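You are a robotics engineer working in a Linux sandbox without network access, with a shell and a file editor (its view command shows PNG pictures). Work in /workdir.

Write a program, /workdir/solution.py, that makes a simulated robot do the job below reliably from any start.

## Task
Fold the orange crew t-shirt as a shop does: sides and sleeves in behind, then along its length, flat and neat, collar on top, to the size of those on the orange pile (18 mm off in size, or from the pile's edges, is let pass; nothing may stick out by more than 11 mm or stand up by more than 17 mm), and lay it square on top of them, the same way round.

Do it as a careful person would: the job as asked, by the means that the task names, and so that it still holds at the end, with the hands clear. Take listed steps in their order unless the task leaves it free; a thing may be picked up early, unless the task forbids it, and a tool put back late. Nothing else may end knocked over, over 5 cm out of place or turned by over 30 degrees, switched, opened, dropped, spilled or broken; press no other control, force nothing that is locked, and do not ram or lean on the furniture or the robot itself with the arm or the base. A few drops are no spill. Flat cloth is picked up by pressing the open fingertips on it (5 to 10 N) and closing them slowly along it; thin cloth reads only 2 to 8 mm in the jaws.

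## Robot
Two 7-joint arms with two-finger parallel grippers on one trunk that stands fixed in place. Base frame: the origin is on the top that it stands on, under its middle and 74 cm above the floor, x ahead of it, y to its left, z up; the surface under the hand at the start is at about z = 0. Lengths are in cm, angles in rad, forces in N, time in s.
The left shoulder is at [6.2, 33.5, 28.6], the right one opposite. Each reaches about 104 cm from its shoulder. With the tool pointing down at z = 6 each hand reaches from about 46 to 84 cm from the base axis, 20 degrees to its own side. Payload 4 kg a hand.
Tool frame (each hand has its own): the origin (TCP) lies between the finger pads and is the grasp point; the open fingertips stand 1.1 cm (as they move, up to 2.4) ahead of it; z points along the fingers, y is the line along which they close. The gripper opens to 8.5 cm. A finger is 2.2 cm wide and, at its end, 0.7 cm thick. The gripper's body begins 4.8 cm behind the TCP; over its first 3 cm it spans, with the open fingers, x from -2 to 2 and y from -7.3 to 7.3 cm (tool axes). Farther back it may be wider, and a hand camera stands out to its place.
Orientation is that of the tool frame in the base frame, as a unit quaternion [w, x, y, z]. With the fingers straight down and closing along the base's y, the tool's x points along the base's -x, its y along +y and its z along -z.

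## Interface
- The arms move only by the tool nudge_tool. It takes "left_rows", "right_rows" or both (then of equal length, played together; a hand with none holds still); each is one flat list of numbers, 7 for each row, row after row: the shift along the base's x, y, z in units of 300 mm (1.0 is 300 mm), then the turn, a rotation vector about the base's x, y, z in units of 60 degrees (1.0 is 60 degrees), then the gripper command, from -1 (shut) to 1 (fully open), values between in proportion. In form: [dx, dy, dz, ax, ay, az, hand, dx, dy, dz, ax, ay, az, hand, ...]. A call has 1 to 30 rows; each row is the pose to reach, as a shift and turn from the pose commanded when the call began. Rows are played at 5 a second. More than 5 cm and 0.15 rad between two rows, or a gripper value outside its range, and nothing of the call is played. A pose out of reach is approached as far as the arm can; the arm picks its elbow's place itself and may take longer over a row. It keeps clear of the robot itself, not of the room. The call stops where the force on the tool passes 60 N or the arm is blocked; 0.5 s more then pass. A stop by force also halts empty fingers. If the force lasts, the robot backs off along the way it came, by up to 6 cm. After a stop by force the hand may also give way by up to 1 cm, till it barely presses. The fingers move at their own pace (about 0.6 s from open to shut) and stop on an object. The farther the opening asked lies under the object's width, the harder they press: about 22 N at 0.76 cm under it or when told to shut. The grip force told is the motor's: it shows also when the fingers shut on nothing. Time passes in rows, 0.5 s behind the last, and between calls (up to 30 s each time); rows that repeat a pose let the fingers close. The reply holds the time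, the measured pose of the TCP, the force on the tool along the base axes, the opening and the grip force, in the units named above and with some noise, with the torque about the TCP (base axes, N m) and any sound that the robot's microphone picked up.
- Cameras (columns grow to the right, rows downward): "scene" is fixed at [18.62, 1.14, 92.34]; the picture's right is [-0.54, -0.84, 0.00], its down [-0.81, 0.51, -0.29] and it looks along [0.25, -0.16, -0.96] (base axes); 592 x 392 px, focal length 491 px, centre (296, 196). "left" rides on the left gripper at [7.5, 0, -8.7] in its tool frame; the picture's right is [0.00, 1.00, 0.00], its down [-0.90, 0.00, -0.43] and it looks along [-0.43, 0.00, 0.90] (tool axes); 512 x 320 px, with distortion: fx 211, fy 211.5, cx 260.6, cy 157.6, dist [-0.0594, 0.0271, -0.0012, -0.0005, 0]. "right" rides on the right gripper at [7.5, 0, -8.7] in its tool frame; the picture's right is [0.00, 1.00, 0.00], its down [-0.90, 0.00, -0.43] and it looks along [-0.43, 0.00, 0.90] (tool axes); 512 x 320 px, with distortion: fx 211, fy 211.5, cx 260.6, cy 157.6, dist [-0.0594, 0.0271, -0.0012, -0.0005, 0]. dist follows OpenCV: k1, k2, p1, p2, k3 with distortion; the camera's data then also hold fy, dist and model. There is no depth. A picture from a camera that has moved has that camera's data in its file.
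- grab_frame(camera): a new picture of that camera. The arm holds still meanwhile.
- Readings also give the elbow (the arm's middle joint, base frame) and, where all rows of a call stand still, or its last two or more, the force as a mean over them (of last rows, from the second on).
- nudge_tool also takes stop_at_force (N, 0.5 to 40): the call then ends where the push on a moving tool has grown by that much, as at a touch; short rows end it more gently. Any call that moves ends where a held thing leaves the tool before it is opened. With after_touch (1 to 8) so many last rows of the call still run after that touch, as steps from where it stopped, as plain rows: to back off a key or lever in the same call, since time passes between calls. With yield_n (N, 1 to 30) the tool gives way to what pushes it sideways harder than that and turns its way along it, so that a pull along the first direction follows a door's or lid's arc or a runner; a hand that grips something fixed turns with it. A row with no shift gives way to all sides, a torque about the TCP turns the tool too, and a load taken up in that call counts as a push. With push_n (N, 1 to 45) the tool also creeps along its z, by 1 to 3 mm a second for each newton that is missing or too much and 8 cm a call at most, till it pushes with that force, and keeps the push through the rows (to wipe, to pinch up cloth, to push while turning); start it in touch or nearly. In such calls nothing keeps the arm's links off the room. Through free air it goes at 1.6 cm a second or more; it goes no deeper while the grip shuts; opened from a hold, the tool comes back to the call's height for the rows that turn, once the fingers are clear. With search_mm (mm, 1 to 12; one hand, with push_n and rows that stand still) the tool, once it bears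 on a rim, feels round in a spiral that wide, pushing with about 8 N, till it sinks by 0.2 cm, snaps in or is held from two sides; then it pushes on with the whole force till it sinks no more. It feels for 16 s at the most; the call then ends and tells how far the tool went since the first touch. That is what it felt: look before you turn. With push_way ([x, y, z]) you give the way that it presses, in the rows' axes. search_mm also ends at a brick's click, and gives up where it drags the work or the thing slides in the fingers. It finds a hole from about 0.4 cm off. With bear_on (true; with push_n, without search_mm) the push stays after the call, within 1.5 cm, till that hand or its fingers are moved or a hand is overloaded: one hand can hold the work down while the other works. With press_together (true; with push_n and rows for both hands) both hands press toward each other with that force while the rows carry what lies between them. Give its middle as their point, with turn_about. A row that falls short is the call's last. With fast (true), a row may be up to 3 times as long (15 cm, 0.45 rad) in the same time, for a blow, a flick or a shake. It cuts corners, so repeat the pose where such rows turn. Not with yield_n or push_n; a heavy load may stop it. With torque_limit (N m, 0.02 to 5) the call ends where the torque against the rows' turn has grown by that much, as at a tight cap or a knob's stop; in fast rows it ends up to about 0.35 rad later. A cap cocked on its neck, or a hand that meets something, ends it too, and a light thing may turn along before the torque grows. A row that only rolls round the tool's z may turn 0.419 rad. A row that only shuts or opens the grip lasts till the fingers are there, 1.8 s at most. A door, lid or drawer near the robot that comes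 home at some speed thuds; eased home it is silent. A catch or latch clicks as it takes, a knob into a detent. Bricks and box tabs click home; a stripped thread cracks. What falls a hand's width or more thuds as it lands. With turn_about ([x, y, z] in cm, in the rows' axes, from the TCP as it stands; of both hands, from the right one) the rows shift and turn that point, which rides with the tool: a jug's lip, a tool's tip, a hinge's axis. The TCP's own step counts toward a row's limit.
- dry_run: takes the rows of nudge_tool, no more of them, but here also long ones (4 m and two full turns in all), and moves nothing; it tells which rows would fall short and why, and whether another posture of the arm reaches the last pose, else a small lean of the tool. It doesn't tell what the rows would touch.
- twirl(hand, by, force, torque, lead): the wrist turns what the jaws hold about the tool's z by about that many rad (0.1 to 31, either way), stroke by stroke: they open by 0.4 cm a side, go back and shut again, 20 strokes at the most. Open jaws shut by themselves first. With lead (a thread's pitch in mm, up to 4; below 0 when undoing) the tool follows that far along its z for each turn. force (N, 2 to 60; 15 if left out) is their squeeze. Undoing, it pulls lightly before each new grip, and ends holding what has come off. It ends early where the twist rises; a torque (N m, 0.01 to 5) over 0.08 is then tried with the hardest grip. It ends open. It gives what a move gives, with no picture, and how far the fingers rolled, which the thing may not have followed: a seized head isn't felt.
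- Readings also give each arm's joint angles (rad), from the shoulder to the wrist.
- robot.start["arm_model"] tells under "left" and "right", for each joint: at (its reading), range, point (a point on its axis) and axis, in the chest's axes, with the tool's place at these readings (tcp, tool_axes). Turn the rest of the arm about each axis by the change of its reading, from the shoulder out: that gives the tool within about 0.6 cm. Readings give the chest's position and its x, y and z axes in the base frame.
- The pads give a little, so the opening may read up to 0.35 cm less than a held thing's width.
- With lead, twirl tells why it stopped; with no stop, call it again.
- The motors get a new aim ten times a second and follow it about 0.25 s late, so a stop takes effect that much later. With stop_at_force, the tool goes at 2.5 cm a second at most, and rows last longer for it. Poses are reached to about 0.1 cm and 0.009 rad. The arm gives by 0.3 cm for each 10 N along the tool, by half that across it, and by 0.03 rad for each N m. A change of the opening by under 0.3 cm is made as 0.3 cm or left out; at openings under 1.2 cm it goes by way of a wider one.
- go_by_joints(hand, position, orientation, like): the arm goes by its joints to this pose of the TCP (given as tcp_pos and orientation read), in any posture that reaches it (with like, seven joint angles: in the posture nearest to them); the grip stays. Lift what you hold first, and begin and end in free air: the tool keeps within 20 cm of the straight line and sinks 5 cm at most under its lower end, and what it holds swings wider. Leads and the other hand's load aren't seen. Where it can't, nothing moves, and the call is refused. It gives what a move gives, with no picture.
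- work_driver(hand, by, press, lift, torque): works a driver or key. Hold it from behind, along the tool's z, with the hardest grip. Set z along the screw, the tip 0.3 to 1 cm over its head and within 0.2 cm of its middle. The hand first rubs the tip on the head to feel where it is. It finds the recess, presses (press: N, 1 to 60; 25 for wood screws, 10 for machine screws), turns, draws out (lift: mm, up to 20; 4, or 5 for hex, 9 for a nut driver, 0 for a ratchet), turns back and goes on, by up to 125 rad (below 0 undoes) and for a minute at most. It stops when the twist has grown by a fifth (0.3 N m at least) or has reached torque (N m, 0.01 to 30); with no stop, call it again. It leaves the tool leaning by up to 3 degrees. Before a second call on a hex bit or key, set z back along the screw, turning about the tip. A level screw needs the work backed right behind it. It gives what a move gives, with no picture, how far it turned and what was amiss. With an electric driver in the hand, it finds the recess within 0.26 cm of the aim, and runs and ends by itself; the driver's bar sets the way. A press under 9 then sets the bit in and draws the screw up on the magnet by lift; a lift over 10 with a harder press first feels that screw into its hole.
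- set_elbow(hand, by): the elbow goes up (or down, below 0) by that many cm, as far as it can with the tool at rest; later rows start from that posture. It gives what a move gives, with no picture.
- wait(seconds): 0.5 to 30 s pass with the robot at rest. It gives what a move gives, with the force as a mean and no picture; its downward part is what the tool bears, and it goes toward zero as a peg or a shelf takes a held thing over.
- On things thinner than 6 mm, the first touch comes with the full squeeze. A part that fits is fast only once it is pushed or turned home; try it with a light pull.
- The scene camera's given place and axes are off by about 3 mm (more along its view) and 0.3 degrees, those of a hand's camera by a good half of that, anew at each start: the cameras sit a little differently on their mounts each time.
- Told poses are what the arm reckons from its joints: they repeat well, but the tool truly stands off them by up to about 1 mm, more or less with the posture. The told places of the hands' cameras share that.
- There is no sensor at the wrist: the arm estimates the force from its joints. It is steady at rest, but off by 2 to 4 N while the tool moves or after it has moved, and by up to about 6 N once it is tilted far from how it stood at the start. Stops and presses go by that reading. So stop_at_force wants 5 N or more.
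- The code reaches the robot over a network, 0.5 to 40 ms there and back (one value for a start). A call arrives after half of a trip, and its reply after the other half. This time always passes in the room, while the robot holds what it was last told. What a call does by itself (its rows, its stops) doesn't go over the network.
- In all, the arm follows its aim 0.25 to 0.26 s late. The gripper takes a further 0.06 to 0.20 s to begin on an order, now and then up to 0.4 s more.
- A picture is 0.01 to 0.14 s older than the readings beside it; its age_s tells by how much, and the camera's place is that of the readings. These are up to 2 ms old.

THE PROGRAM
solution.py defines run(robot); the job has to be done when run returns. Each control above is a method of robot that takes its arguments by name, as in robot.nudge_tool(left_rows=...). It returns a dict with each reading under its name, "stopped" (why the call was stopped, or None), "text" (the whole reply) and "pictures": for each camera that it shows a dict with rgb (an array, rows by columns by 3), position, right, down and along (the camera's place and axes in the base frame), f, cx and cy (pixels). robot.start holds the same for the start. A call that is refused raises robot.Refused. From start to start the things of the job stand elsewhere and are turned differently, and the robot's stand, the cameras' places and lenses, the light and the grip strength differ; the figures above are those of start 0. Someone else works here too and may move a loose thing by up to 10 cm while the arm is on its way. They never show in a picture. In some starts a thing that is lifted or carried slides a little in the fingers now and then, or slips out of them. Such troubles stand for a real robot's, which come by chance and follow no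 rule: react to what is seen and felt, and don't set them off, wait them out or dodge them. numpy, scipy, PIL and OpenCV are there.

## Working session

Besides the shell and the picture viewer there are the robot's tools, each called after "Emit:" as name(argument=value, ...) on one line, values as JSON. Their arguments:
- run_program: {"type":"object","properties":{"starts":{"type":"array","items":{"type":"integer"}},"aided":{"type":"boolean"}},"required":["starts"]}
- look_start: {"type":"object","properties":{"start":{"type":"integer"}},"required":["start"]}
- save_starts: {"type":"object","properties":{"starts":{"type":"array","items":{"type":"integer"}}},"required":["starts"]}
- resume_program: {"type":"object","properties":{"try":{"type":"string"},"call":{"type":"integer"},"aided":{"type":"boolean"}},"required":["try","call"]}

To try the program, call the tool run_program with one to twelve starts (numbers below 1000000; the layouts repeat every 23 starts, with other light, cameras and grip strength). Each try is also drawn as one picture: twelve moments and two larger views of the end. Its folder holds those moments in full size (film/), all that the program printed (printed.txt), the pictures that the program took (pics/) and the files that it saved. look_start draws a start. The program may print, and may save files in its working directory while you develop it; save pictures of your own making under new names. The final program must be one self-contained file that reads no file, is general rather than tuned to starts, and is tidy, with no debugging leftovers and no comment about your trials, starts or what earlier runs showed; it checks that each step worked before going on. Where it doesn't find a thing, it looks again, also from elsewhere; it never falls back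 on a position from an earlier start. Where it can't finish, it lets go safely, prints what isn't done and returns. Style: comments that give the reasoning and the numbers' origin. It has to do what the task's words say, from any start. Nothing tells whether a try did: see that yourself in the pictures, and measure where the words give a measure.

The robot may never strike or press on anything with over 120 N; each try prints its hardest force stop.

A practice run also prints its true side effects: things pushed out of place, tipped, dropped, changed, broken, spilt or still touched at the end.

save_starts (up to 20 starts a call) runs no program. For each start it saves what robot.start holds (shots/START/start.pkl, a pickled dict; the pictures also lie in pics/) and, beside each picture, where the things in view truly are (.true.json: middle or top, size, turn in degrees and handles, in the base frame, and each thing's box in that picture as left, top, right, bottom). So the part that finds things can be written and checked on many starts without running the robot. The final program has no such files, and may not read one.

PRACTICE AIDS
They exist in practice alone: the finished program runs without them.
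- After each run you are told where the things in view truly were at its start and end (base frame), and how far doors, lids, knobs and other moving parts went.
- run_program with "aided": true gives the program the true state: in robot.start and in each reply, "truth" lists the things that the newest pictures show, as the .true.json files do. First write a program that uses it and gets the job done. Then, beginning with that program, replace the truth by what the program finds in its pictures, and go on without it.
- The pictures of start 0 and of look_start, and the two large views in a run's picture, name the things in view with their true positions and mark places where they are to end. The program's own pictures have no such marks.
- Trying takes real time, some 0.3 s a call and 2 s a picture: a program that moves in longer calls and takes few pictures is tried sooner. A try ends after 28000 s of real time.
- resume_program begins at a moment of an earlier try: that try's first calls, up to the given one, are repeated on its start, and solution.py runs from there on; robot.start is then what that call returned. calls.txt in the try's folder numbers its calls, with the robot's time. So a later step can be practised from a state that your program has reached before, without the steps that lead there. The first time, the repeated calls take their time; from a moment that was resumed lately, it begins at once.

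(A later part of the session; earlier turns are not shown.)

```bash
cd /workdir; sed -n '1,/^def find_print/p' src/d_bench.py; grep -B12 -A8 -i 'stopped\|passed 60\|force on' runs/080_start542/log.txt | cut -c1-220 | head -50
```

```text
# ----------------------------------------------------------------- the bench

class Slab(Frame):
    """A folded shirt: its middle, the direction from its collar to its fold, its
    length and width, and the height of its top."""

    def __init__(self, centre, along, size, top):
        super().__init__(centre, along, left_of(along))
        self.centre, self.along, self.size, self.top = self.origin, self.first, np.array(size), top

    def distance(self, xy):
        """How far points lie outside the rectangle; negative inside."""
        d = np.abs(self.local(xy)) - self.size / 2
        return norm(np.maximum(d, 0)) + np.minimum(d.max(-1), 0)

    def corners(self, margin=0.0):
        return self.world(np.array([(1, 1), (1, -1), (-1, -1), (-1, 1)]) * (self.size / 2 + margin))

    def box(self, margin):
        return np.array([at(xy, z) for xy in self.corners(margin) for z in (0.0, self.top)])


class Bench:
    """What is known of the top that the robot stands on: its front edge, the walls
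    round it, what stands on it, and the pile."""

    def __init__(self, rig):
        self.rig, self.pile = rig, None
        self.grid = Grid((-50, -100), (120, 130), 1.0)
        self.bare = np.zeros(self.grid.shape, bool)
        self.seen = np.zeros(self.grid.shape, bool)
        self.steps = []
        self.columns = np.array([arm.shoulder[:2] for arm in rig.arms.values()])
        self.start_spheres = np.concatenate([rig.spheres(h)[0] for h in HANDS])
        self.colours = {}

    def depth(self, xy):
        """Distance in from the front edge."""
        return self.offset - xy @ self.normal

    def wood_colour(self, pic):
        """The bare top's redness and yellowness in a picture; where too little of it
        shows, those last seen by that camera."""
        seen, red, yellow = pic.sample(self.grid.points(0), pic.redness, pic.yellowness)
        seen &= (self.depth(self.grid.xy) > 2) & (self.depth(self.grid.xy) < 65)
        if pic.camera in self.colours:
            known = self.colours[pic.camera]
            seen &= (np.abs(red - known[0]) < 0.15) & (yellow > known[1] - 0.15)
        if seen.sum() > 150:
            self.colours[pic.camera] = np.median(red[seen]), np.median(yellow[seen])
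        return self.colours.get(pic.camera, (0.22, 0.34))      # the usual figures for this wood

    def find_edge(self, pictures):
        """The front edge is the longest straight line with the redder floor beyond it."""
        grid = Grid((-20, -90), (110, 110), 0.5)
        for pic in pictures:
            seen, red = pic.sample(grid.points(0), pic.redness)
            plain = ndimage.binary_erosion(seen & (np.abs(red - np.median(red[seen])) < 0.3), iterations=4)
            slope = np.stack([ndimage.gaussian_filter(red, 1.5, order=o) for o in ((1, 0), (0, 1))], -1) / grid.cell
            steep = plain & (norm(slope) > 0.02)
            self.steps.append(np.c_[grid.xy[steep], slope[steep]])
        steps = np.concatenate(self.steps)
        xy, slope, lines = steps[:, :2], steps[:, 2:], []
        for normal in heading(np.arange(-85, 85, 0.5)):
            votes = np.clip(slope @ normal, -0.08, 0.08) * (np.abs(unit(slope) @ normal) > 0.9)
            bins = np.arange(0, 90, 0.25) + (self.columns @ normal).max()
            tally = ndimage.gaussian_filter1d(np.histogram(xy @ normal, bins, weights=votes)[0], 2)
            lines.append((tally.max(), bins[tally.argmax()] + 0.125, normal))
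        _, self.offset, self.normal = max(lines, key=lambda line: line[0])
        self.along = left_of(self.normal)

    def learn(self, pictures):
        """Add pictures to the map of the top."""
        grid = self.grid
        on_top = self.depth(grid.xy) > 0
        for pic in pictures:
            seen, red, yellow = pic.sample(grid.points(0), pic.redness, pic.yellowness)
            red, yellow = (layer - wood for layer, wood in zip((red, yellow), self.wood_colour(pic)))
            # Walls and things are greyer or bluer than wood; cloth lies on wood.
            cloth = ndimage.binary_fill_holes(grid.morph(seen & (red > 0.1), cv2.MORPH_CLOSE, 2))
            bare = seen & on_top & (((np.abs(red) < 0.1) & (yellow > -0.09)) | cloth)
            self.bare |= grid.morph(bare, cv2.MORPH_OPEN, 2)
            self.seen |= seen & on_top
        # A wall is taken to stand just behind the farthest bare top seen that way, or
        # behind the arms as they stood at first, and 13 cm or more from a shoulder.
        self.rig.walls = []
        taken = grid.morph(self.seen & ~grid.morph(self.bare, cv2.MORPH_CLOSE, 2), cv2.MORPH_OPEN, 2)
        for normal in (-self.normal, self.along, -self.along):
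            offset = max(np.sort(grid.xy[self.bare] @ normal)[-40] - 1, (self.columns @ normal).max() + 13,
                         (self.start_spheres[:, :2] @ normal + np.tile(RADII, 2)).max() + 2)
            self.rig.walls.append((normal, offset))
            taken |= grid.xy @ normal > offset
        for foot in (*self.columns, (0.0, 0.0)):
            taken |= norm(grid.xy - foot) < 6.0
        self.clearance = grid.depth(~taken)

    def clear(self, xy):
        """Distance from whatever stands on the top, the pile apart."""
        return self.grid.read(self.clearance, xy)

    def room(self, xy):
        """Distance from anything that is not bare top."""
        room = np.minimum(self.depth(xy), self.clear(xy))
        return room if self.pile is None else np.minimum(room, self.pile.distance(xy))

    def fence(self, xy):
        """Distance from the line of the columns and the mast. Cloth that is taken across
        that line catches on them."""
        column, half = self.columns.max(0), np.abs(xy)[..., 1:] * [0, 1] + xy[..., :1] * [1, 0]
        return norm(half - column * np.clip(half @ column / (column @ column), 0, 1)[..., None]) - 6.0

    def cramp(self, xy):
        """A price for cloth that lies on points (the last axis but one). Lying partly
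        on the pile or hanging over the edge is less bad than meeting a column; with
        a quarter over the edge it may slide to the floor."""
        over, clear = np.clip(-self.depth(xy) / 3, 0, 1).mean(-1), np.minimum(self.clear(xy), self.fence(xy))
        return (short(clear, 1.0).max(-1) / 5 + 3 * (clear < 0).mean(-1)
                + 2 * over + (over / 0.15) ** 4 + 6 * np.clip(1 - self.pile.distance(xy) / 2, 0, 1).mean(-1))


# A shirt of the pile as it shows from above, in its own axes: its size, and the
# print's bar and emblem as (from, to, half width).
SLAB_SIZE = np.array([23.6, 21.0])
SLAB_PRINT = ((7.0, 9.3, 6.0, 1.0), (-1.2, 6.1, 3.7, 0.45))


def print_pattern(uv):
    """How much print a folded shirt shows at points of its own."""
    return sum(share * np.clip(np.minimum(np.minimum(uv[..., 0] - a, b - uv[..., 0]),
                                          half - np.abs(uv[..., 1])) + 0.5, 0, 1)
               for a, b, half, share in SLAB_PRINT)


def find_print(view, where):
#45 pic[13] right  [[34.7, 20.8, 0.6], [28.7, -6.6, 1.7], [34.9, 26.9, 1.6], [56.6, 37.6, 0.6]] [29.3, 41.9, 0.2] 0.54 4.5
#46 nudge  t=144.7 real=8 l:[52.7, 39.5, 2.3] F[-0.2, 0.3, 2.5] o5.03 r:[28.8, -7.2, 2.5] F[0.0, 0.3, 7.8] o5.08 
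#47 nudge  t=146.4 real=17 l:[53.3, 37.4, 2.6] F[0.8, 2.3, 6.2] o0.32 r:[29.1, -5.0, 2.8] F[-0.1, -2.7, 11.4] o0.41 
#48 nudge  t=149.4 real=29 l:[73.4, 40.0, 38.0] F[-1.3, 0.6, 0.7] o0.32 r:[57.6, -3.5, 38.0] F[-0.1, 0.1, -0.3] o0.41 
#49 nudge  t=150.2 real=7 l:[73.9, 41.1, 37.9] F[0.7, 0.3, 0.6] o0.32 r:[57.2, -4.6, 37.9] F[0.8, 1.2, -0.7] o0.41 
#50 nudge  t=151.0 real=6 l:[74.2, 42.2, 37.9] F[0.4, 0.2, 0.0] o0.32 r:[56.8, -5.8, 38.0] F[0.7, 2.0, -1.0] o0.41 
#51 nudge  t=151.7 real=6 l:[74.4, 42.8, 38.0] F[-0.3, -0.2, 0.0] o0.32 r:[56.6, -6.4, 38.0] F[1.2, 1.7, 0.7] o0.41 
#52 nudge  t=152.6 real=6 l:[74.7, 43.3, 38.0] F[-0.2, -1.7, -0.1] o0.32 r:[56.4, -6.9, 38.0] F[1.3, 1.3, 0.2] o0.41 
#53 nudge  t=153.3 real=5 l:[74.9, 43.8, 38.0] F[-0.4, -2.4, 0.0] o0.32 r:[56.2, -7.4, 38.0] F[-0.4, 3.8, -0.4] o0.41 
#54 nudge  t=154.1 real=5 l:[75.1, 44.3, 37.9] F[-0.7, -2.6, 0.5] o0.32 r:[56.0, -8.0, 38.0] F[0.7, 2.9, 0.7] o0.41 
#55 nudge  t=154.8 real=6 l:[75.4, 44.9, 38.0] F[-2.5, -2.8, 0.4] o0.32 r:[55.7, -8.5, 38.0] F[2.3, 4.2, -0.8] o0.41 
#56 nudge  t=158.3 real=38 l:[37.5, 58.2, 3.3] F[0.1, -0.8, 1.7] o0.32 r:[18.5, 5.8, 3.4] F[0.8, 3.4, 1.0] o0.41 
#57 nudge  t=159.2 real=9 l:[37.5, 58.2, 3.2] F[0.1, 2.6, 1.7] o2.64 r:[18.5, 5.8, 3.3] F[1.2, 0.3, 0.5] o2.69 stopped in row 2 (left hand): the force on the tool passed its limit at 60 N (the readings are from after the
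NOTE Trouble stopped in row 2 (left hand): the force on the tool passed its limit at 60 N (the readings are from after the stop); the commanded pose is now the measured one cpu 112
#58 nudge  t=160.5 real=12 l:[37.5, 58.1, 3.8] F[0.8, 1.8, 1.9] o8.52 
#59 nudge  t=162.1 real=11 l:[37.5, 58.1, 16.0] F[0.0, -0.5, 1.7] o8.52 
#60 nudge  t=163.5 real=8 r:[18.5, 5.8, 3.8] F[0.1, 0.3, 1.0] o8.48 
#61 nudge  t=164.9 real=10 r:[18.4, 5.8, 16.0] F[0.2, -0.5, 0.1] o8.48 
#62 go_by  t=168.2 real=5 l:[40.0, 37.2, 48.1] F[0.0, 2.1, -0.5] o8.52 
#63 go_by  t=177.8 real=12 r:[27.8, 6.4, 47.8] F[1.4, 1.1, -0.4] o8.48 
#64 pic[14] left  [[34.2, 20.7, 0.2], [17.7, 6.4, 1.8], [52.9, 11.5, 0.9], [38.9, 53.1, 0.4]] [49.6, 39.5, 0.5] 0.58 3.9
#65 pic[15] right  [[34.2, 20.7, 0.2], [17.7, 6.4, 1.8], [52.9, 11.5, 0.9], [38.9, 53.1, 0.4]] [49.6, 39.5, 0.5] 0.58 3.9
```

```bash
cd /workdir; grep -n 'LAY' -A8 dev/sim.py | head -24 | cut -c1-260; grep -E 'NOTE (lay|pile)' runs/080_start542/log.txt | head -5; cat runs/080_start542/printed.txt | tail -5; sed -n '/def strain/,/def trial/p' src/b_rig.py; sed -n '/^HAND_SPHERES/,/^N_COLUMN/p' src/a_base.py; ls runs/080_start542/film; sed -n 55,58p runs/080_start542/calls.txt
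```

```text
6:LAY={0:(0,59,63,31.6,28.5,23,42,-2),1:(0,53.5,58,32,29,-30,33,-17),2:(-45,38.4,119,68.1,52.4,-54,52,32),3:(0,48.6,63,31.2,30,5,27,-8),4:(-45,38.4,82,46.7,35,-27,20,-4),5:(-45,38.4,119,75,51,-36,55,28),6:(0,48.6,48,29,21,6,27,-27),7:(-45,38.4,107,70.7,48.5,-4
7-class Sim(Mock):
8-    def __init__(s,ns,L):
9:        super().__init__(ns,L,Sim.draw); a,s.d,s.end,px,py,pa,hx,hy=LAY[L]; H=ns['heading']; s.n=H(a); s.pile=ns['Slab']((px,py),H(pa),(23.7,21.5),4.1)
10-        s.poly=np.array([hx,hy])+H(np.arange(0,360,40))*np.array([13,9,10,9,11,9,10,8,9])[:,None]; s.slab=None; s.z=0; s.rays={}
11-    def set_elbow(s,hand,by):
12-        p,R=s.A[hand].forward(s.q[hand])[:2]; s.q[hand]=s.A[hand].postures(p,R,np.array([.2])); return s.reply()
13-    def reply(s):
14-        r=super().reply()
15-        for h in s.A: r[h+'_elbow']=s.A[h].forward(s.q[h])[2][0,3].tolist()
16-        return r
17-    def draw(s,cam):
NOTE pile [60.2, 53.4] -53.63 [23.7, 21.5] 4.2 0.9708868 cpu 3
NOTE lay ('left',) [28.0, -6.0] -10 -100 64.0 0.06 0.03 0.0 cpu 107
NOTE lay ('left',) [28.0, -6.0] -10 -100 64.0 0.05 0.03 0.0 cpu 108
NOTE lay ('left', 'right') [28.0, 32.0] 70 160 40.0 1.73 0.78 0.26 cpu 112
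NOTE lay ('left', 'right') [48.0, 12.0] 50 -40 13 0.33 0.29 0.26 cpu 113
    def strain(self, hand, q, spheres):
        """Cost of postures: joints near their stops, links near the walls, the top, the
        pile or the camera's mast, the hand near its own column."""
        arm = self.arms[hand]
        margin = np.minimum(q - arm.low, arm.high - q)
        cost = (short(margin, 0.2) / 0.15).max(1) ** 2
        moving, radii = spheres[:, N_COLUMN:], RADII[N_COLUMN:]
        for normal, offset in self.walls:
            gap = offset - moving[..., :2] @ normal - radii
            cost += (short(gap.min(1), 8.0) / 5.0) ** 2
        gap = spheres[:, len(ARM_RADII) + 4:, 2] - HAND_SPHERES[4:, 3]      # all but the fingers
        cost += (short(gap.min(1), 4.5) / 2.5) ** 2
        # The mast's foot stands on the base axis, 6 cm in radius and 15 cm high; its
        # pole rises 9 cm behind that.
        foot = norm(moving - np.clip(moving, [-9, 0, 0], [0, 0, 12])) - 6.0
        pole = norm(moving[..., :2] - (-9, 0)) - 4.0
        cost += (short((np.minimum(foot, pole) - radii).min(1), 4.0) / 3.0) ** 2
        if self.block:
            gap = np.hypot(short(0, self.block.distance(moving[..., :2])), short(self.block.top, moving[..., 2])) - radii
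            cost += (short(gap.min(1), 3.0) / 2.5) ** 2
        hand_part = spheres[:, len(ARM_RADII):]
        gap = (norm(hand_part[:, :, None] - spheres[:, None, :N_COLUMN + 2])
               - HAND_SPHERES[:, 3, None] - RADII[:N_COLUMN + 2])
        cost += (short(gap.min((1, 2)), 5.0) / 3.0) ** 2
        return cost

    @staticmethod
    def crowding(a, b):
        """Cost of the two arms' nearness; they are to stay 2 cm apart."""
        gap = norm(a[:, :, None] - b[:, None]) - RADII[:, None] - RADII
        return (short(gap.min((1, 2)), 7.0) / 5.0) ** 2

    def trial(self, hand, ways, start=None):
HAND_SPHERES = np.array([
    [0, 1.6, 0.5, 1.6], [0, -1.6, 0.5, 1.6], [0, 3.8, -5.5, 3.0], [0, -3.8, -5.5, 3.0],
    [0, 0, -10.5, 4.3], [0, 0, -17, 4.5], [0, 0, -24, 4.5],
    [7.7, 0, -10, 2.8], [5.5, 2.3, -16.5, 3.0], [5.5, -2.3, -16.5, 3.0]])
ARM_RADII = np.array([5.2] * 4 + [5.2] * 4 + [5.8] + [4.6] * 3 + [5.2])
RADII = np.r_[ARM_RADII, HAND_SPHERES[:, 3]]
N_COLUMN, ELBOW = 4, 8          # the first spheres are the fixed column
00_0s.png
01_26s.png
02_78s.png
03_96s.png
04_117s.png
05_151s.png
06_178s.png
07_228s.png
08_269s.png
09_316s.png
10_397s.png
11_447s.png
55 154.8 s nudge_tool
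56 158.3 s nudge_tool
57 159.2 s nudge_tool
58 160.5 s nudge_tool
```

```bash
cd /workdir; wc -l src/*.py; cat src/a_base.py src/b_rig.py
```

```text
   249 src/a_base.py
   347 src/b_rig.py
   167 src/c_see.py
   218 src/d_bench.py
   163 src/e_shirt.py
   454 src/f_hands.py
   369 src/g_job.py
   242 src/h_pile.py
  2209 total
import contextlib
import itertools

import cv2
import numpy as np
from scipy import interpolate, ndimage, optimize
from scipy.spatial.transform import Rotation

HANDS = ("left", "right")
OTHER = {"left": "right", "right": "left"}
UP = np.array([0.0, 0.0, 1.0])
OPEN = 8.5                      # the gripper's full opening


class Trouble(Exception):
    """A step did not work; the shirt is looked at anew."""


class Lost(Exception):
    """The job cannot be finished."""


# ------------------------------------------------------------------ geometry

def unit(v):
    v = np.asarray(v, float)
    return v / np.maximum(np.linalg.norm(v, axis=-1, keepdims=True), 1e-9)


def norm(v):
    return np.linalg.norm(v, axis=-1)


def dot(a, b):
    return (a * b).sum(-1)


def at(xy, z=0.0):
    """The point over xy at the height z."""
    return np.array([xy[0], xy[1], z], float)


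def heading(degrees):
    return np.stack([np.cos(np.radians(degrees)), np.sin(np.radians(degrees))], -1)


def bearing(v):
    return np.degrees(np.arctan2(v[..., 1], v[..., 0]))


def left_of(v):
    return np.stack([-v[..., 1], v[..., 0]], -1)


def wrap(degrees):
    return (degrees + 180.0) % 360.0 - 180.0


def short(value, wanted):
    """By how much a value falls short of the one wanted."""
    return np.maximum(wanted - value, 0.0)


def turned(v, degrees):
    c, s = heading(degrees)
    return np.asarray(v, float) @ np.array([[c, s], [-s, c]])


class Frame:
    """An origin on the top and two directions; as arrays, many frames at once."""

    def __init__(self, origin, first, second):
        self.origin, self.first, self.second = (np.array(v, float) for v in (origin, first, second))

    def __getitem__(self, i):
        return Frame(self.origin[i], self.first[i], self.second[i])

    def way(self, uv):
        """Directions in the frame as directions on the top."""
        uv = np.asarray(uv, float)
        first, second = (v if uv.ndim == 1 else v[..., None, :] for v in (self.first, self.second))
        return uv[..., :1] * first + uv[..., 1:] * second

    def world(self, uv):
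        return self.way(uv) + (self.origin if np.ndim(uv) == 1 else self.origin[..., None, :])

    def local(self, xy):
        return np.stack([dot(xy - self.origin, v) for v in (self.first, self.second)], -1)

    def moved(self, pivot, shift, degrees):
        """This frame, shifted and turned about a point of its own."""
        first = heading(bearing(self.first) + degrees)
        second = left_of(first) * np.expand_dims(self.handedness(), -1)
        return Frame(self.world(pivot) + shift - pivot[0] * first - pivot[1] * second, first, second)

    def handedness(self):
        return np.sign(dot(left_of(self.first), self.second))


def facing(xy, degrees):
    return Frame(xy, heading(degrees), heading(degrees + 90))


def spin(axis, degrees):
    return Rotation.from_rotvec(unit(axis) * np.radians(degrees)).as_matrix()


def turns(axis, angles):
    """Rotation matrices about one unit axis, for an array of angles in rad."""
    k = np.cross(np.eye(3), axis)
    a = np.asarray(angles, float)[..., None, None]
    return np.eye(3) + np.sin(a) * k + (1 - np.cos(a)) * (k @ k)


def turn_between(r0, r1):
    return Rotation.from_matrix(r1 @ np.swapaxes(r0, -1, -2)).as_rotvec()


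def tool_down(closing, lean=(0.0, 0.0)):
    """The tool pointing down and closing along a level direction, then leaned:
    the fingers point toward `lean`, by as many degrees as that vector is long."""
    y = at(unit(closing))
    r = np.column_stack([np.cross(y, -UP), y, -UP])
    return spin(np.cross(at(lean), UP), norm(lean)) @ r if norm(lean) > 1e-6 else r


def fingertip(opening):
    """How far the fingertips stand ahead of the TCP. They swing on 5.7 cm links;
    the arc is fitted to the given 1.1 cm (open) and 2.4 cm (shut)."""
    return 1.1 + 5.715 * (np.sqrt(1 - (opening / 11.43 - 0.103) ** 2) - 0.767)


def tips_at(point, r, opening):
    """The TCP that sets the fingertips (2.2 cm wide, 0.7 thick) down round a point."""
    return point - r[:, 2] * fingertip(opening) + UP * (np.abs(r[2, :2]) @ (1.1, opening / 2 + 0.35))


# ---------------------------------------------------------------- kinematics

UPPER_ARM, FOREARM, WRIST_TO_TCP = 42.1, 31.45, 30.95      # from the arm model
CAMERA_PLACE = np.array([7.5, 0.0, -8.7])                   # in the tool frame
CAMERA_PITCH = 25.6             # degrees by which it looks in toward the fingers

# The hand as spheres in the tool frame (x, y, z, radius): fingers, knuckles,
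# body, flange, hand camera, and the housing that stands out behind that.
HAND_SPHERES = np.array([
    [0, 1.6, 0.5, 1.6], [0, -1.6, 0.5, 1.6], [0, 3.8, -5.5, 3.0], [0, -3.8, -5.5, 3.0],
    [0, 0, -10.5, 4.3], [0, 0, -17, 4.5], [0, 0, -24, 4.5],
    [7.7, 0, -10, 2.8], [5.5, 2.3, -16.5, 3.0], [5.5, -2.3, -16.5, 3.0]])
ARM_RADII = np.array([5.2] * 4 + [5.2] * 4 + [5.8] + [4.6] * 3 + [5.2])
RADII = np.r_[ARM_RADII, HAND_SPHERES[:, 3]]
N_COLUMN, ELBOW = 4, 8          # the first spheres are the fixed column


class Arm:
    """One arm's kinematics, for many postures at once (rows of seven angles)."""

    def __init__(self, start, hand):
        model = start["arm_model"][hand]
        chest = np.array(start["chest position"])
        self.reading = np.array(model["at"])
        self.low, self.high = np.array(model["range"]).T
        self.points = np.array(model["point"]) + chest
        self.axes = unit(model["axis"])
        self.tcp = np.array(model["tcp"]) + chest
        self.tool = Rotation.from_matrix(np.array(model["tool_axes"]).T).as_matrix()
        _, self.upright, points, axes = (v[0] for v in self.forward(np.zeros((1, 7))))
        self.shoulder = at(points[0], points[1, 2])
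        # Upright, the joints' axes alternate between +-z and +-y.
        self.signs = np.sign(axes[:, 1] + axes[:, 2])

    def forward(self, q):
        """TCP, tool axes, and each joint's point and axis."""
        r, shift = np.tile(np.eye(3), (len(q), 1, 1)), np.zeros((len(q), 3))
        points, axes = [], []
        for i in range(7):
            points.append(r @ self.points[i] + shift)
            axes.append(r @ self.axes[i])
            r = r @ turns(self.axes[i], q[:, i] - self.reading[i])
            shift = points[i] - r @ self.points[i]
        return r @ self.tcp + shift, r @ self.tool, np.stack(points, 1), np.stack(axes, 1)

    def follow(self, q, p, r, steps=2):
        """Least joint motion to a nearby pose: this is how the arm plays rows."""
        for _ in range(steps):
            tcp, tool, points, axes = self.forward(q)
            error = np.concatenate([(p - tcp) / 100, 0.3 * turn_between(tool, r)], 1)
            jac = np.concatenate([np.cross(axes, tcp[:, None] - points) / 100, 0.3 * axes], 2)
            damped = np.swapaxes(jac, 1, 2) @ jac + 1e-4 * np.eye(6)
            q = q + (jac @ np.linalg.solve(damped, error[..., None]))[..., 0]
            q = np.clip(q, self.low, self.high)
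        return q

    def postures(self, p, r, swivel):
        """Elbow-up postures for poses, the elbow swung by `swivel` rad about the
        line from the shoulder to the wrist."""
        def zyz(m):
            return (np.arctan2(m[:, 1, 2], m[:, 0, 2]), np.arccos(np.clip(m[:, 2, 2], -1, 1)),
                    np.arctan2(m[:, 2, 1], -m[:, 2, 0]))

        y = np.array([0.0, 1.0, 0.0])
        line = p - WRIST_TO_TCP * r[:, :, 2] - self.shoulder
        d = np.clip(norm(line), 15.0, UPPER_ARM + FOREARM - 0.1)
        elbow = np.arccos((d ** 2 - UPPER_ARM ** 2 - FOREARM ** 2) / (2 * UPPER_ARM * FOREARM))
        raised = np.arctan2(FOREARM * np.sin(elbow), UPPER_ARM + FOREARM * np.cos(elbow))
        pitch = np.arccos(unit(line)[:, 2]) - raised
        upper = (Rotation.from_rotvec(unit(line) * swivel[:, None]).as_matrix()
                 @ turns(UP, np.arctan2(line[:, 1], line[:, 0])) @ turns(y, pitch))
        a, b, c = zyz(upper)
        back = np.abs(c) > np.pi / 2            # the same posture with less twist
        first = np.c_[a + np.pi * back, np.where(back, -b, b), c + np.pi * back]
        wrist = zyz(np.swapaxes(upper @ turns(y, elbow), 1, 2) @ r @ self.upright.T)
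        q = np.c_[first, elbow, np.column_stack(wrist)] * self.signs
        return self.follow((q + np.pi) % (2 * np.pi) - np.pi, p, r, 3)

    def spheres(self, q):
        """Centres of the spheres (see RADII) that stand for the arm and hand."""
        tcp, tool, points, _ = self.forward(q)
        shoulder, elbow, wrist = points[:, 1], points[:, 3], points[:, 5]
        arm = [self.shoulder * [1, 1, f] + 0 * tcp for f in (0.1, 0.4, 0.7, 1.0)]
        arm += [shoulder + (elbow - shoulder) * f for f in (0.2, 0.4, 0.6, 0.8, 1.0)]
        arm += [elbow + (wrist - elbow) * f for f in (0.25, 0.5, 0.75, 1.0)]
        hand = tcp[:, None] + HAND_SPHERES[:, :3] @ np.swapaxes(tool, 1, 2)
        return np.concatenate([np.stack(arm, 1), hand], 1)

    def outward(self, xy):
        return unit(np.asarray(xy)[:2] - self.shoulder[:2])

    def easy_lean(self, p, wish=(0.0, 0.0), way=None, limit=90.0):
        """The lean of the tool (a vector as in tool_down) nearest to `wish` with which
        the arm is at ease at p: elbow neither stretched nor shut nor behind the
        shoulder, wrist not bent to its stop. It departs from `wish` by `limit`
        degrees at most, along `way` (else toward or away from the shoulder)."""
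        change = np.arange(-limit, limit + 1, 2.0)
        leans = wish + change[:, None] * (self.outward(p) if way is None else way)
        size = np.radians(norm(leans))
        pointing = np.c_[unit(leans) * np.sin(size)[:, None], -np.cos(size)]
        line = p - WRIST_TO_TCP * pointing - self.shoulder
        d = norm(line)
        elbow = np.arccos(np.clip((d ** 2 - UPPER_ARM ** 2 - FOREARM ** 2)
                                  / (2 * UPPER_ARM * FOREARM), -1, 1))
        out = unit(line[:, :2])
        pitch = np.arctan2((line[:, :2] * self.outward(p)).sum(1), line[:, 2]) - np.arctan2(
            FOREARM * np.sin(elbow), UPPER_ARM + FOREARM * np.cos(elbow))
        forearm = np.c_[out * np.sin(pitch + elbow)[:, None], np.cos(pitch + elbow)]
        wrist = np.arccos(np.clip((forearm * pointing).sum(1), -1, 1))
        cost = (np.radians(np.abs(change)) + short(70, d) + short(d, 31)
                + 20 * short(1.8, wrist) + 5 * short(pitch, 0))
        return leans[np.argmin(cost)]


# -------------------------------------------------------------------- motion

ROW_SHIFT, ROW_TURN = 4.8, 0.14     # just under a row's limits (5 cm, 0.15 rad)
SWIVELS = np.array([0.0, 0.3, -0.3, 0.6, -0.6, 0.9, -0.9])


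class Plan:
    """For each hand that takes part: its poses, the posture to begin in, and a note
    on which of its ways was picked. A plan for cloth also has the hands' holds, the
    frame that it ends in, and its kind."""
    holds = frame = kind = None

    def __init__(self, cost, poses, postures, notes):
        self.cost, self.poses, self.postures, self.notes = cost, poses, postures, notes

    def __len__(self):
        return len(next(iter(self.poses.values())))

    def leg(self, k):
        return {h: poses[k] for h, poses in self.poses.items()}


def attempt(planner, *arguments):
    """What a planner finds, or None."""
    try:
        return planner(*arguments)
    except Trouble:
        return None


def cheapest(plans):
    return min(filter(None, plans), key=lambda plan: plan.cost, default=None)


class Rig:
    """The two arms: checks moves on the model, then plays them."""

    def __init__(self, robot):
        self.robot = robot
        self.reply = robot.start
        self.arms = {h: Arm(robot.start, h) for h in HANDS}
        self.walls = []             # (normal, offset): the room is where normal . xy < offset
        self.block = None           # the pile, while the hands are to keep off it
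        self.aim = {h: self.pose(h) for h in HANDS}
        self.grip = {h: OPEN for h in HANDS}

    # Readings

    def pose(self, hand):
        w, x, y, z = self.reply[hand + "_orientation"]
        return np.array(self.reply[hand + "_tcp_pos"]), Rotation.from_quat([x, y, z, w]).as_matrix()

    def joints(self, hand):
        return np.array([self.reply[hand + "_joint angles"]])

    def spheres(self, hand):
        return self.arms[hand].spheres(self.joints(hand))

    def force(self, hand):
        return np.array(self.reply[hand + "_wrist_force"])

    def opening(self, hand):
        return self.reply[hand + "_opening"]

    # Checking moves. Costs under 1 are comfort; from 1 on a move is not made.

    @contextlib.contextmanager
    def on_pile(self):
        """Within this, moves may touch the pile."""
        pile, self.block = self.block, None
        try:
            yield
        finally:
            self.block = pile

    def strain(self, hand, q, spheres):
        """Cost of postures: joints near their stops, links near the walls, the top, the
        pile or the camera's mast, the hand near its own column."""
        arm = self.arms[hand]
        margin = np.minimum(q - arm.low, arm.high - q)
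        cost = (short(margin, 0.2) / 0.15).max(1) ** 2
        moving, radii = spheres[:, N_COLUMN:], RADII[N_COLUMN:]
        for normal, offset in self.walls:
            gap = offset - moving[..., :2] @ normal - radii
            cost += (short(gap.min(1), 8.0) / 5.0) ** 2
        gap = spheres[:, len(ARM_RADII) + 4:, 2] - HAND_SPHERES[4:, 3]      # all but the fingers
        cost += (short(gap.min(1), 4.5) / 2.5) ** 2
        # The mast's foot stands on the base axis, 6 cm in radius and 15 cm high; its
        # pole rises 9 cm behind that.
        foot = norm(moving - np.clip(moving, [-9, 0, 0], [0, 0, 12])) - 6.0
        pole = norm(moving[..., :2] - (-9, 0)) - 4.0
        cost += (short((np.minimum(foot, pole) - radii).min(1), 4.0) / 3.0) ** 2
        if self.block:
            gap = np.hypot(short(0, self.block.distance(moving[..., :2])), short(self.block.top, moving[..., 2])) - radii
            cost += (short(gap.min(1), 3.0) / 2.5) ** 2
        hand_part = spheres[:, len(ARM_RADII):]
        gap = (norm(hand_part[:, :, None] - spheres[:, None, :N_COLUMN + 2])
               - HAND_SPHERES[:, 3, None] - RADII[:N_COLUMN + 2])
        cost += (short(gap.min((1, 2)), 5.0) / 3.0) ** 2
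        return cost

    @staticmethod
    def crowding(a, b):
        """Cost of the two arms' nearness; they are to stay 2 cm apart."""
        gap = norm(a[:, :, None] - b[:, None]) - RADII[:, None] - RADII
        return (short(gap.min((1, 2)), 7.0) / 5.0) ** 2

    def trial(self, hand, ways, start=None):
        """Play one hand's ways, each (price, poses, note), on the model, from every
        elbow place (or from the posture `start`). Returns the playable ones, best
        first, as (cost, way, first posture, spheres at each pose)."""
        if not ways:
            return []
        arm, swivels = self.arms[hand], SWIVELS if start is None else SWIVELS[:1]
        p, r = (np.repeat([[pose[i] for pose in way[1]] for way in ways], len(swivels), 0) for i in (0, 1))
        swivel = np.tile(swivels, len(ways))
        first = q = arm.postures(p[:, 0], r[:, 0], swivel) if start is None else np.repeat(start, len(p), 0)
        worst, track = np.zeros(len(p)), []
        for k in range(p.shape[1]):
            j = max(k - 1, 0)
            shift, turn = p[:, k] - p[:, j], turn_between(r[:, j], r[:, k])
            # Steps of 15 cm or 0.5 rad are short enough for the linear model.
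            parts = int(max(norm(shift).max() / 15, norm(turn).max() / 0.5)) + 1
            for f in np.arange(1, parts + 1) / parts:
                goal = p[:, j] + shift * f
                q = arm.follow(q, goal, Rotation.from_rotvec(turn * f).as_matrix() @ r[:, j], 3)
                spheres = arm.spheres(q)
                missed = short(0.3, norm(arm.forward(q)[0] - goal)) * 3
                worst = np.maximum(worst, self.strain(hand, q, spheres) + missed)
                if worst.min() >= 1:
                    return []
            track.append(spheres)
        cost = worst + 0.1 * swivel ** 2 + np.repeat([way[0] for way in ways], len(swivels))
        cost = np.where(worst < 1, cost + 0.02 * np.abs(first - self.joints(hand)).max(1), np.inf)
        rank = cost.reshape(len(ways), -1).argsort(1).argsort(1).ravel()    # of each way, the three best
        track = np.stack(track, 1)
        return [(cost[i], ways[i // len(swivels)], first[i], track[i])
                for i in np.argsort(cost) if worst[i] < 1 and rank[i] < 3]

    def rehearse(self, ways, breadth=24):
        """The best plan from ways for one hand or both, or None."""
        tried = {}
        for h in ways:
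            tried[h] = self.trial(h, ways[h])[:breadth]
            if not tried[h]:
                return None
        best, least = None, np.inf
        for picks in itertools.product(*tried.values()):
            cost = sum(pick[0] for pick in picks)
            if cost < least and len(picks) == 2:
                near = self.crowding(picks[0][3], picks[1][3]).max()
                cost += near if near < 1 else np.inf
            if cost < least:
                best, least = dict(zip(ways, picks)), cost
        if best is None:
            return None
        return Plan(least, {h: v[1][1] for h, v in best.items()}, {h: v[2] for h, v in best.items()},
                    {h: v[1][2] for h, v in best.items()})

    def choose(self, prices, build, traits=None, tries=100):
        """Rehearse candidates, the cheapest first; build(i) gives one's ways. Those whose
        traits are like a tried one's are put back. Returns the index and the plan of the best."""
        found, order = None, np.array(prices, float)
        while tries > 0 and order.min() < (found[1].cost - 0.05 if found else 12.0):
            i = order.argmin()
            order[i], tries = np.inf, tries - 1
            if traits is not None:
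                order += 0.15 * (norm(traits - traits[i]) < 1)
            plan = self.rehearse(build(i))
            if plan:
                plan.cost += prices[i]
                if found is None or plan.cost < found[1].cost:
                    found = (i, plan)
                if plan.cost < prices[i] + 3:
                    tries = min(tries, 20)
        if found is None:
            raise Trouble("the arms do not reach")
        return found

    def reach(self, hand, xy, way=None, z=2.0, wish=0.0, limit=36.0):
        """A rough price for a hand at xy, z. Its wrist should be 31 to 69 cm from the
        shoulder; for that the tool may lean along `way` (else as it likes), best by
        `wish` degrees. The columns and the mast's foot want 18 cm."""
        shoulder = self.arms[hand].shoulder
        line = xy - shoulder[:2]
        ahead = norm(line) if way is None else dot(line, way)
        lean = np.linspace(-limit, limit, 13)
        back, up = WRIST_TO_TCP * heading(lean).T[::-1]
        d = np.sqrt(dot(line, line)[..., None] - 2 * ahead[..., None] * back + back ** 2 + (z + up - shoulder[2]) ** 2)
        price = (short(d, 31) / 4) ** 2 + (short(69, d) / 3.5) ** 2 + ((lean - wish) / 70) ** 2
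        return (price.min(-1) + (short(norm(line), 18) / 6) ** 2 + (short(np.hypot(norm(xy), z), 19) / 6) ** 2
                + (short(norm(xy - self.arms[OTHER[hand]].shoulder[:2]), 18) / 4) ** 2)

    def tangle(self, places):
        """A rough price for both hands at once: seen from above, the arms should stay
        20 cm apart and not cross."""
        gaps, crossed = [], True
        for hand, side in zip(HANDS, (1, -1)):
            own, other = (places[h] - self.arms[hand].shoulder[:2] for h in (hand, OTHER[hand]))
            gaps.append(norm(other - own * np.clip(dot(other, own) / dot(own, own), 0, 1)[..., None]))
            crossed = crossed & (side * dot(other, left_of(own)) > 0)
        return (short(np.minimum(*gaps) * np.where(crossed, -1, 1), 20) / 13) ** 2

    # Playing moves

    def play(self, *legs, **options):
        """Straight legs, one after the other. A leg maps a hand to (place, axes,
        opening), where None or nothing keeps a value; "step" shortens its rows and
        "rows" is their least number. Returns why the arms stopped early, or None."""
        hands = [h for h in HANDS if any(h in leg for leg in legs)]
        now = {h: (*self.aim[h], self.grip[h]) for h in hands}
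        path = []
        for leg in legs:
            new = {h: tuple(old if value is None else value for value, old
                            in zip((*leg.get(h, ()), None, None, None), now[h])) for h in hands}
            turn = {h: turn_between(now[h][1], new[h][1]) for h in hands}
            size = 3 if options.get("fast") else 1
            n = max(max(norm(new[h][0] - now[h][0]) / leg.get("step", ROW_SHIFT * size),
                        norm(turn[h]) / (ROW_TURN * size)) for h in hands)
            n = max(int(np.ceil(n)), leg.get("rows", 1))
            for f in np.arange(1, n + 1) / n:
                path.append({h: (now[h][0] + (new[h][0] - now[h][0]) * f,
                                 Rotation.from_rotvec(turn[h] * f).as_matrix() @ now[h][1],
                                 now[h][2] + (new[h][2] - now[h][2]) * f) for h in hands})
            now = new
        for i in range(0, len(path), 30):
            part = path[i:i + 30]
            rows = {h + "_rows": [float(v) for p, r, w in (row[h] for row in part) for v in (
                *((p - self.aim[h][0]) / 30), *(turn_between(self.aim[h][1], r) / (np.pi / 3)),
                np.clip(2 * w / OPEN - 1, -1, 1))] for h in hands}
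            self.reply = self.robot.nudge_tool(**rows, **options)
            stopped = self.reply["stopped"]
            for h in hands:
                p, r, self.grip[h] = part[-1][h]
                self.aim[h] = (p, r)
                if norm(self.pose(h)[0] - p) > 2.0 or norm(turn_between(self.pose(h)[1], r)) > 0.12:
                    stopped = stopped or "the pose was not reached"
            if stopped:
                self.aim = {h: self.pose(h) for h in HANDS}
                return stopped
        return None

    def withdraw(self, *legs):
        """Move hands that are meant to be empty: cloth leaving them is no fault."""
        for leg in legs:
            stopped = self.play(leg)
            if stopped and "left the tool" in stopped:
                stopped = self.play(leg)
            if stopped:
                raise Trouble(stopped)

    def move(self, *legs, **options):
        stopped = self.play(*legs, **options)
        if stopped:
            raise Trouble(stopped)

    def swing(self, hand, q):
        """Take an empty hand to a posture by its joints; where the robot finds no way
        for that, by rows along the joints' straight way."""
        now = self.joints(hand)
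        places, axes = self.arms[hand].forward(now + (q - now) * np.linspace(0.1, 1, 10)[:, None])[:2]
        p, r = places[-1], axes[-1]
        x, y, z, w = Rotation.from_matrix(r).as_quat()
        try:
            self.reply = self.robot.go_by_joints(
                hand=hand, position=p.tolist(), orientation=[w, x, y, z], like=q.tolist())
        except self.robot.Refused:
            return self.move(*({hand: pose} for pose in zip(places, axes)))
        self.aim[hand] = (p, r)
        if self.reply["stopped"] or norm(self.pose(hand)[0] - p) > 1.5:
            self.aim[hand] = self.pose(hand)
            raise Trouble(self.reply["stopped"] or "the posture was not reached")

    def way_cost(self, hand, q0, q1, other):
        """Cost of the joints' straight way past the other arm's spheres."""
        q = q0 + (q1 - q0) * np.linspace(0, 1, 13)[1:, None]
        spheres = self.arms[hand].spheres(q)
        low = short((spheres[:, N_COLUMN:, 2] - RADII[N_COLUMN:]).min(1), 6.0) / 2
        return (self.strain(hand, q, spheres) + self.crowding(spheres, other) + low).max()

    def rests(self, hand):
        """Postures in which a hand is out of the way, on its own side."""
        arm = self.arms[hand]
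        side = np.sign(arm.shoulder[1])
        poses = []
        for azimuth, height in itertools.product((0, 20, -15, 45, 70), (35, 50)):
            out = heading(side * azimuth)
            p = at(arm.shoulder[:2] + 42 * out, height)
            poses.append((p, tool_down(-left_of(out), arm.easy_lean(p))))
        p, r = (np.array(v) for v in zip(*poses))
        return arm.postures(p, r, np.zeros(len(p)))

    def take_up(self, postures):
        """Bring the empty hands into postures, one after the other and if need be
        by way of a rest, so that neither meets the other."""
        now = {h: self.joints(h)[0] for h in HANDS}
        routes = [[(h, postures[h]) for h in order] for order in itertools.permutations(postures)]
        routes += [[(h, q)] + route for route in list(routes) for h in HANDS for q in self.rests(h)]

        def cost(route):
            q, total = dict(now), 0.05 * len(route)
            for h, goal in route:
                total += self.way_cost(h, q[h], goal, self.arms[OTHER[h]].spheres(q[OTHER[h]][None]))
                q[h] = goal
            return total

        direct = min(routes[:len(postures)], key=cost)
        for h, goal in direct if cost(direct) < 0.6 else min(routes, key=cost):
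            if np.abs(goal - self.joints(h)[0]).max() > 0.01:
                self.swing(h, goal)

    def make_room(self, hand, q, poses):
        """A posture for the other hand that is clear of this one's coming poses."""
        arm, track = self.arms[hand], [q[None]]
        for (p0, r0), (p1, r1) in zip(poses, poses[1:]):
            for f in (0.25, 0.5, 0.75, 1.0):
                r = Rotation.from_rotvec(turn_between(r0, r1) * f).as_matrix() @ r0
                track.append(arm.follow(track[-1], (p0 + (p1 - p0) * f)[None], r[None], 3))
        swept = arm.spheres(np.concatenate(track))
        other = OTHER[hand]
        options = np.concatenate([self.joints(other), self.rests(other)])
        spheres = self.arms[other].spheres(options)
        cost = [self.crowding(swept, s[None]).max() for s in spheres]
        cost = cost + self.strain(other, options, spheres) + 0.002 * np.arange(len(options))
        return options[np.argmin(cost)]

    def begin(self, plan):
        """Take up a plan's first poses; a hand without a part makes room."""
        postures = dict(plan.postures)
        if len(postures) == 1:
            (hand, poses), = plan.poses.items()
            postures[OTHER[hand]] = self.make_room(hand, postures[hand], poses)
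        self.take_up(postures)

    def raise_elbows(self):
        """An elbow that is swung far out may be near a wall; straight up it is not."""
        for h, arm in self.arms.items():
            p, r = self.pose(h)
            top = arm.spheres(arm.postures(p[None], r[None], np.zeros(1)))[0, ELBOW, 2]
            if top - self.reply[h + "_elbow"][2] > 3:
                self.reply = self.robot.set_elbow(hand=h, by=float(top - self.reply[h + "_elbow"][2] - 1))

    def picture(self, camera):
        pic = dict(self.robot.grab_frame(camera=camera)["pictures"][camera])
        return Picture(pic, camera, {h: self.spheres(h)[0] for h in HANDS})
```

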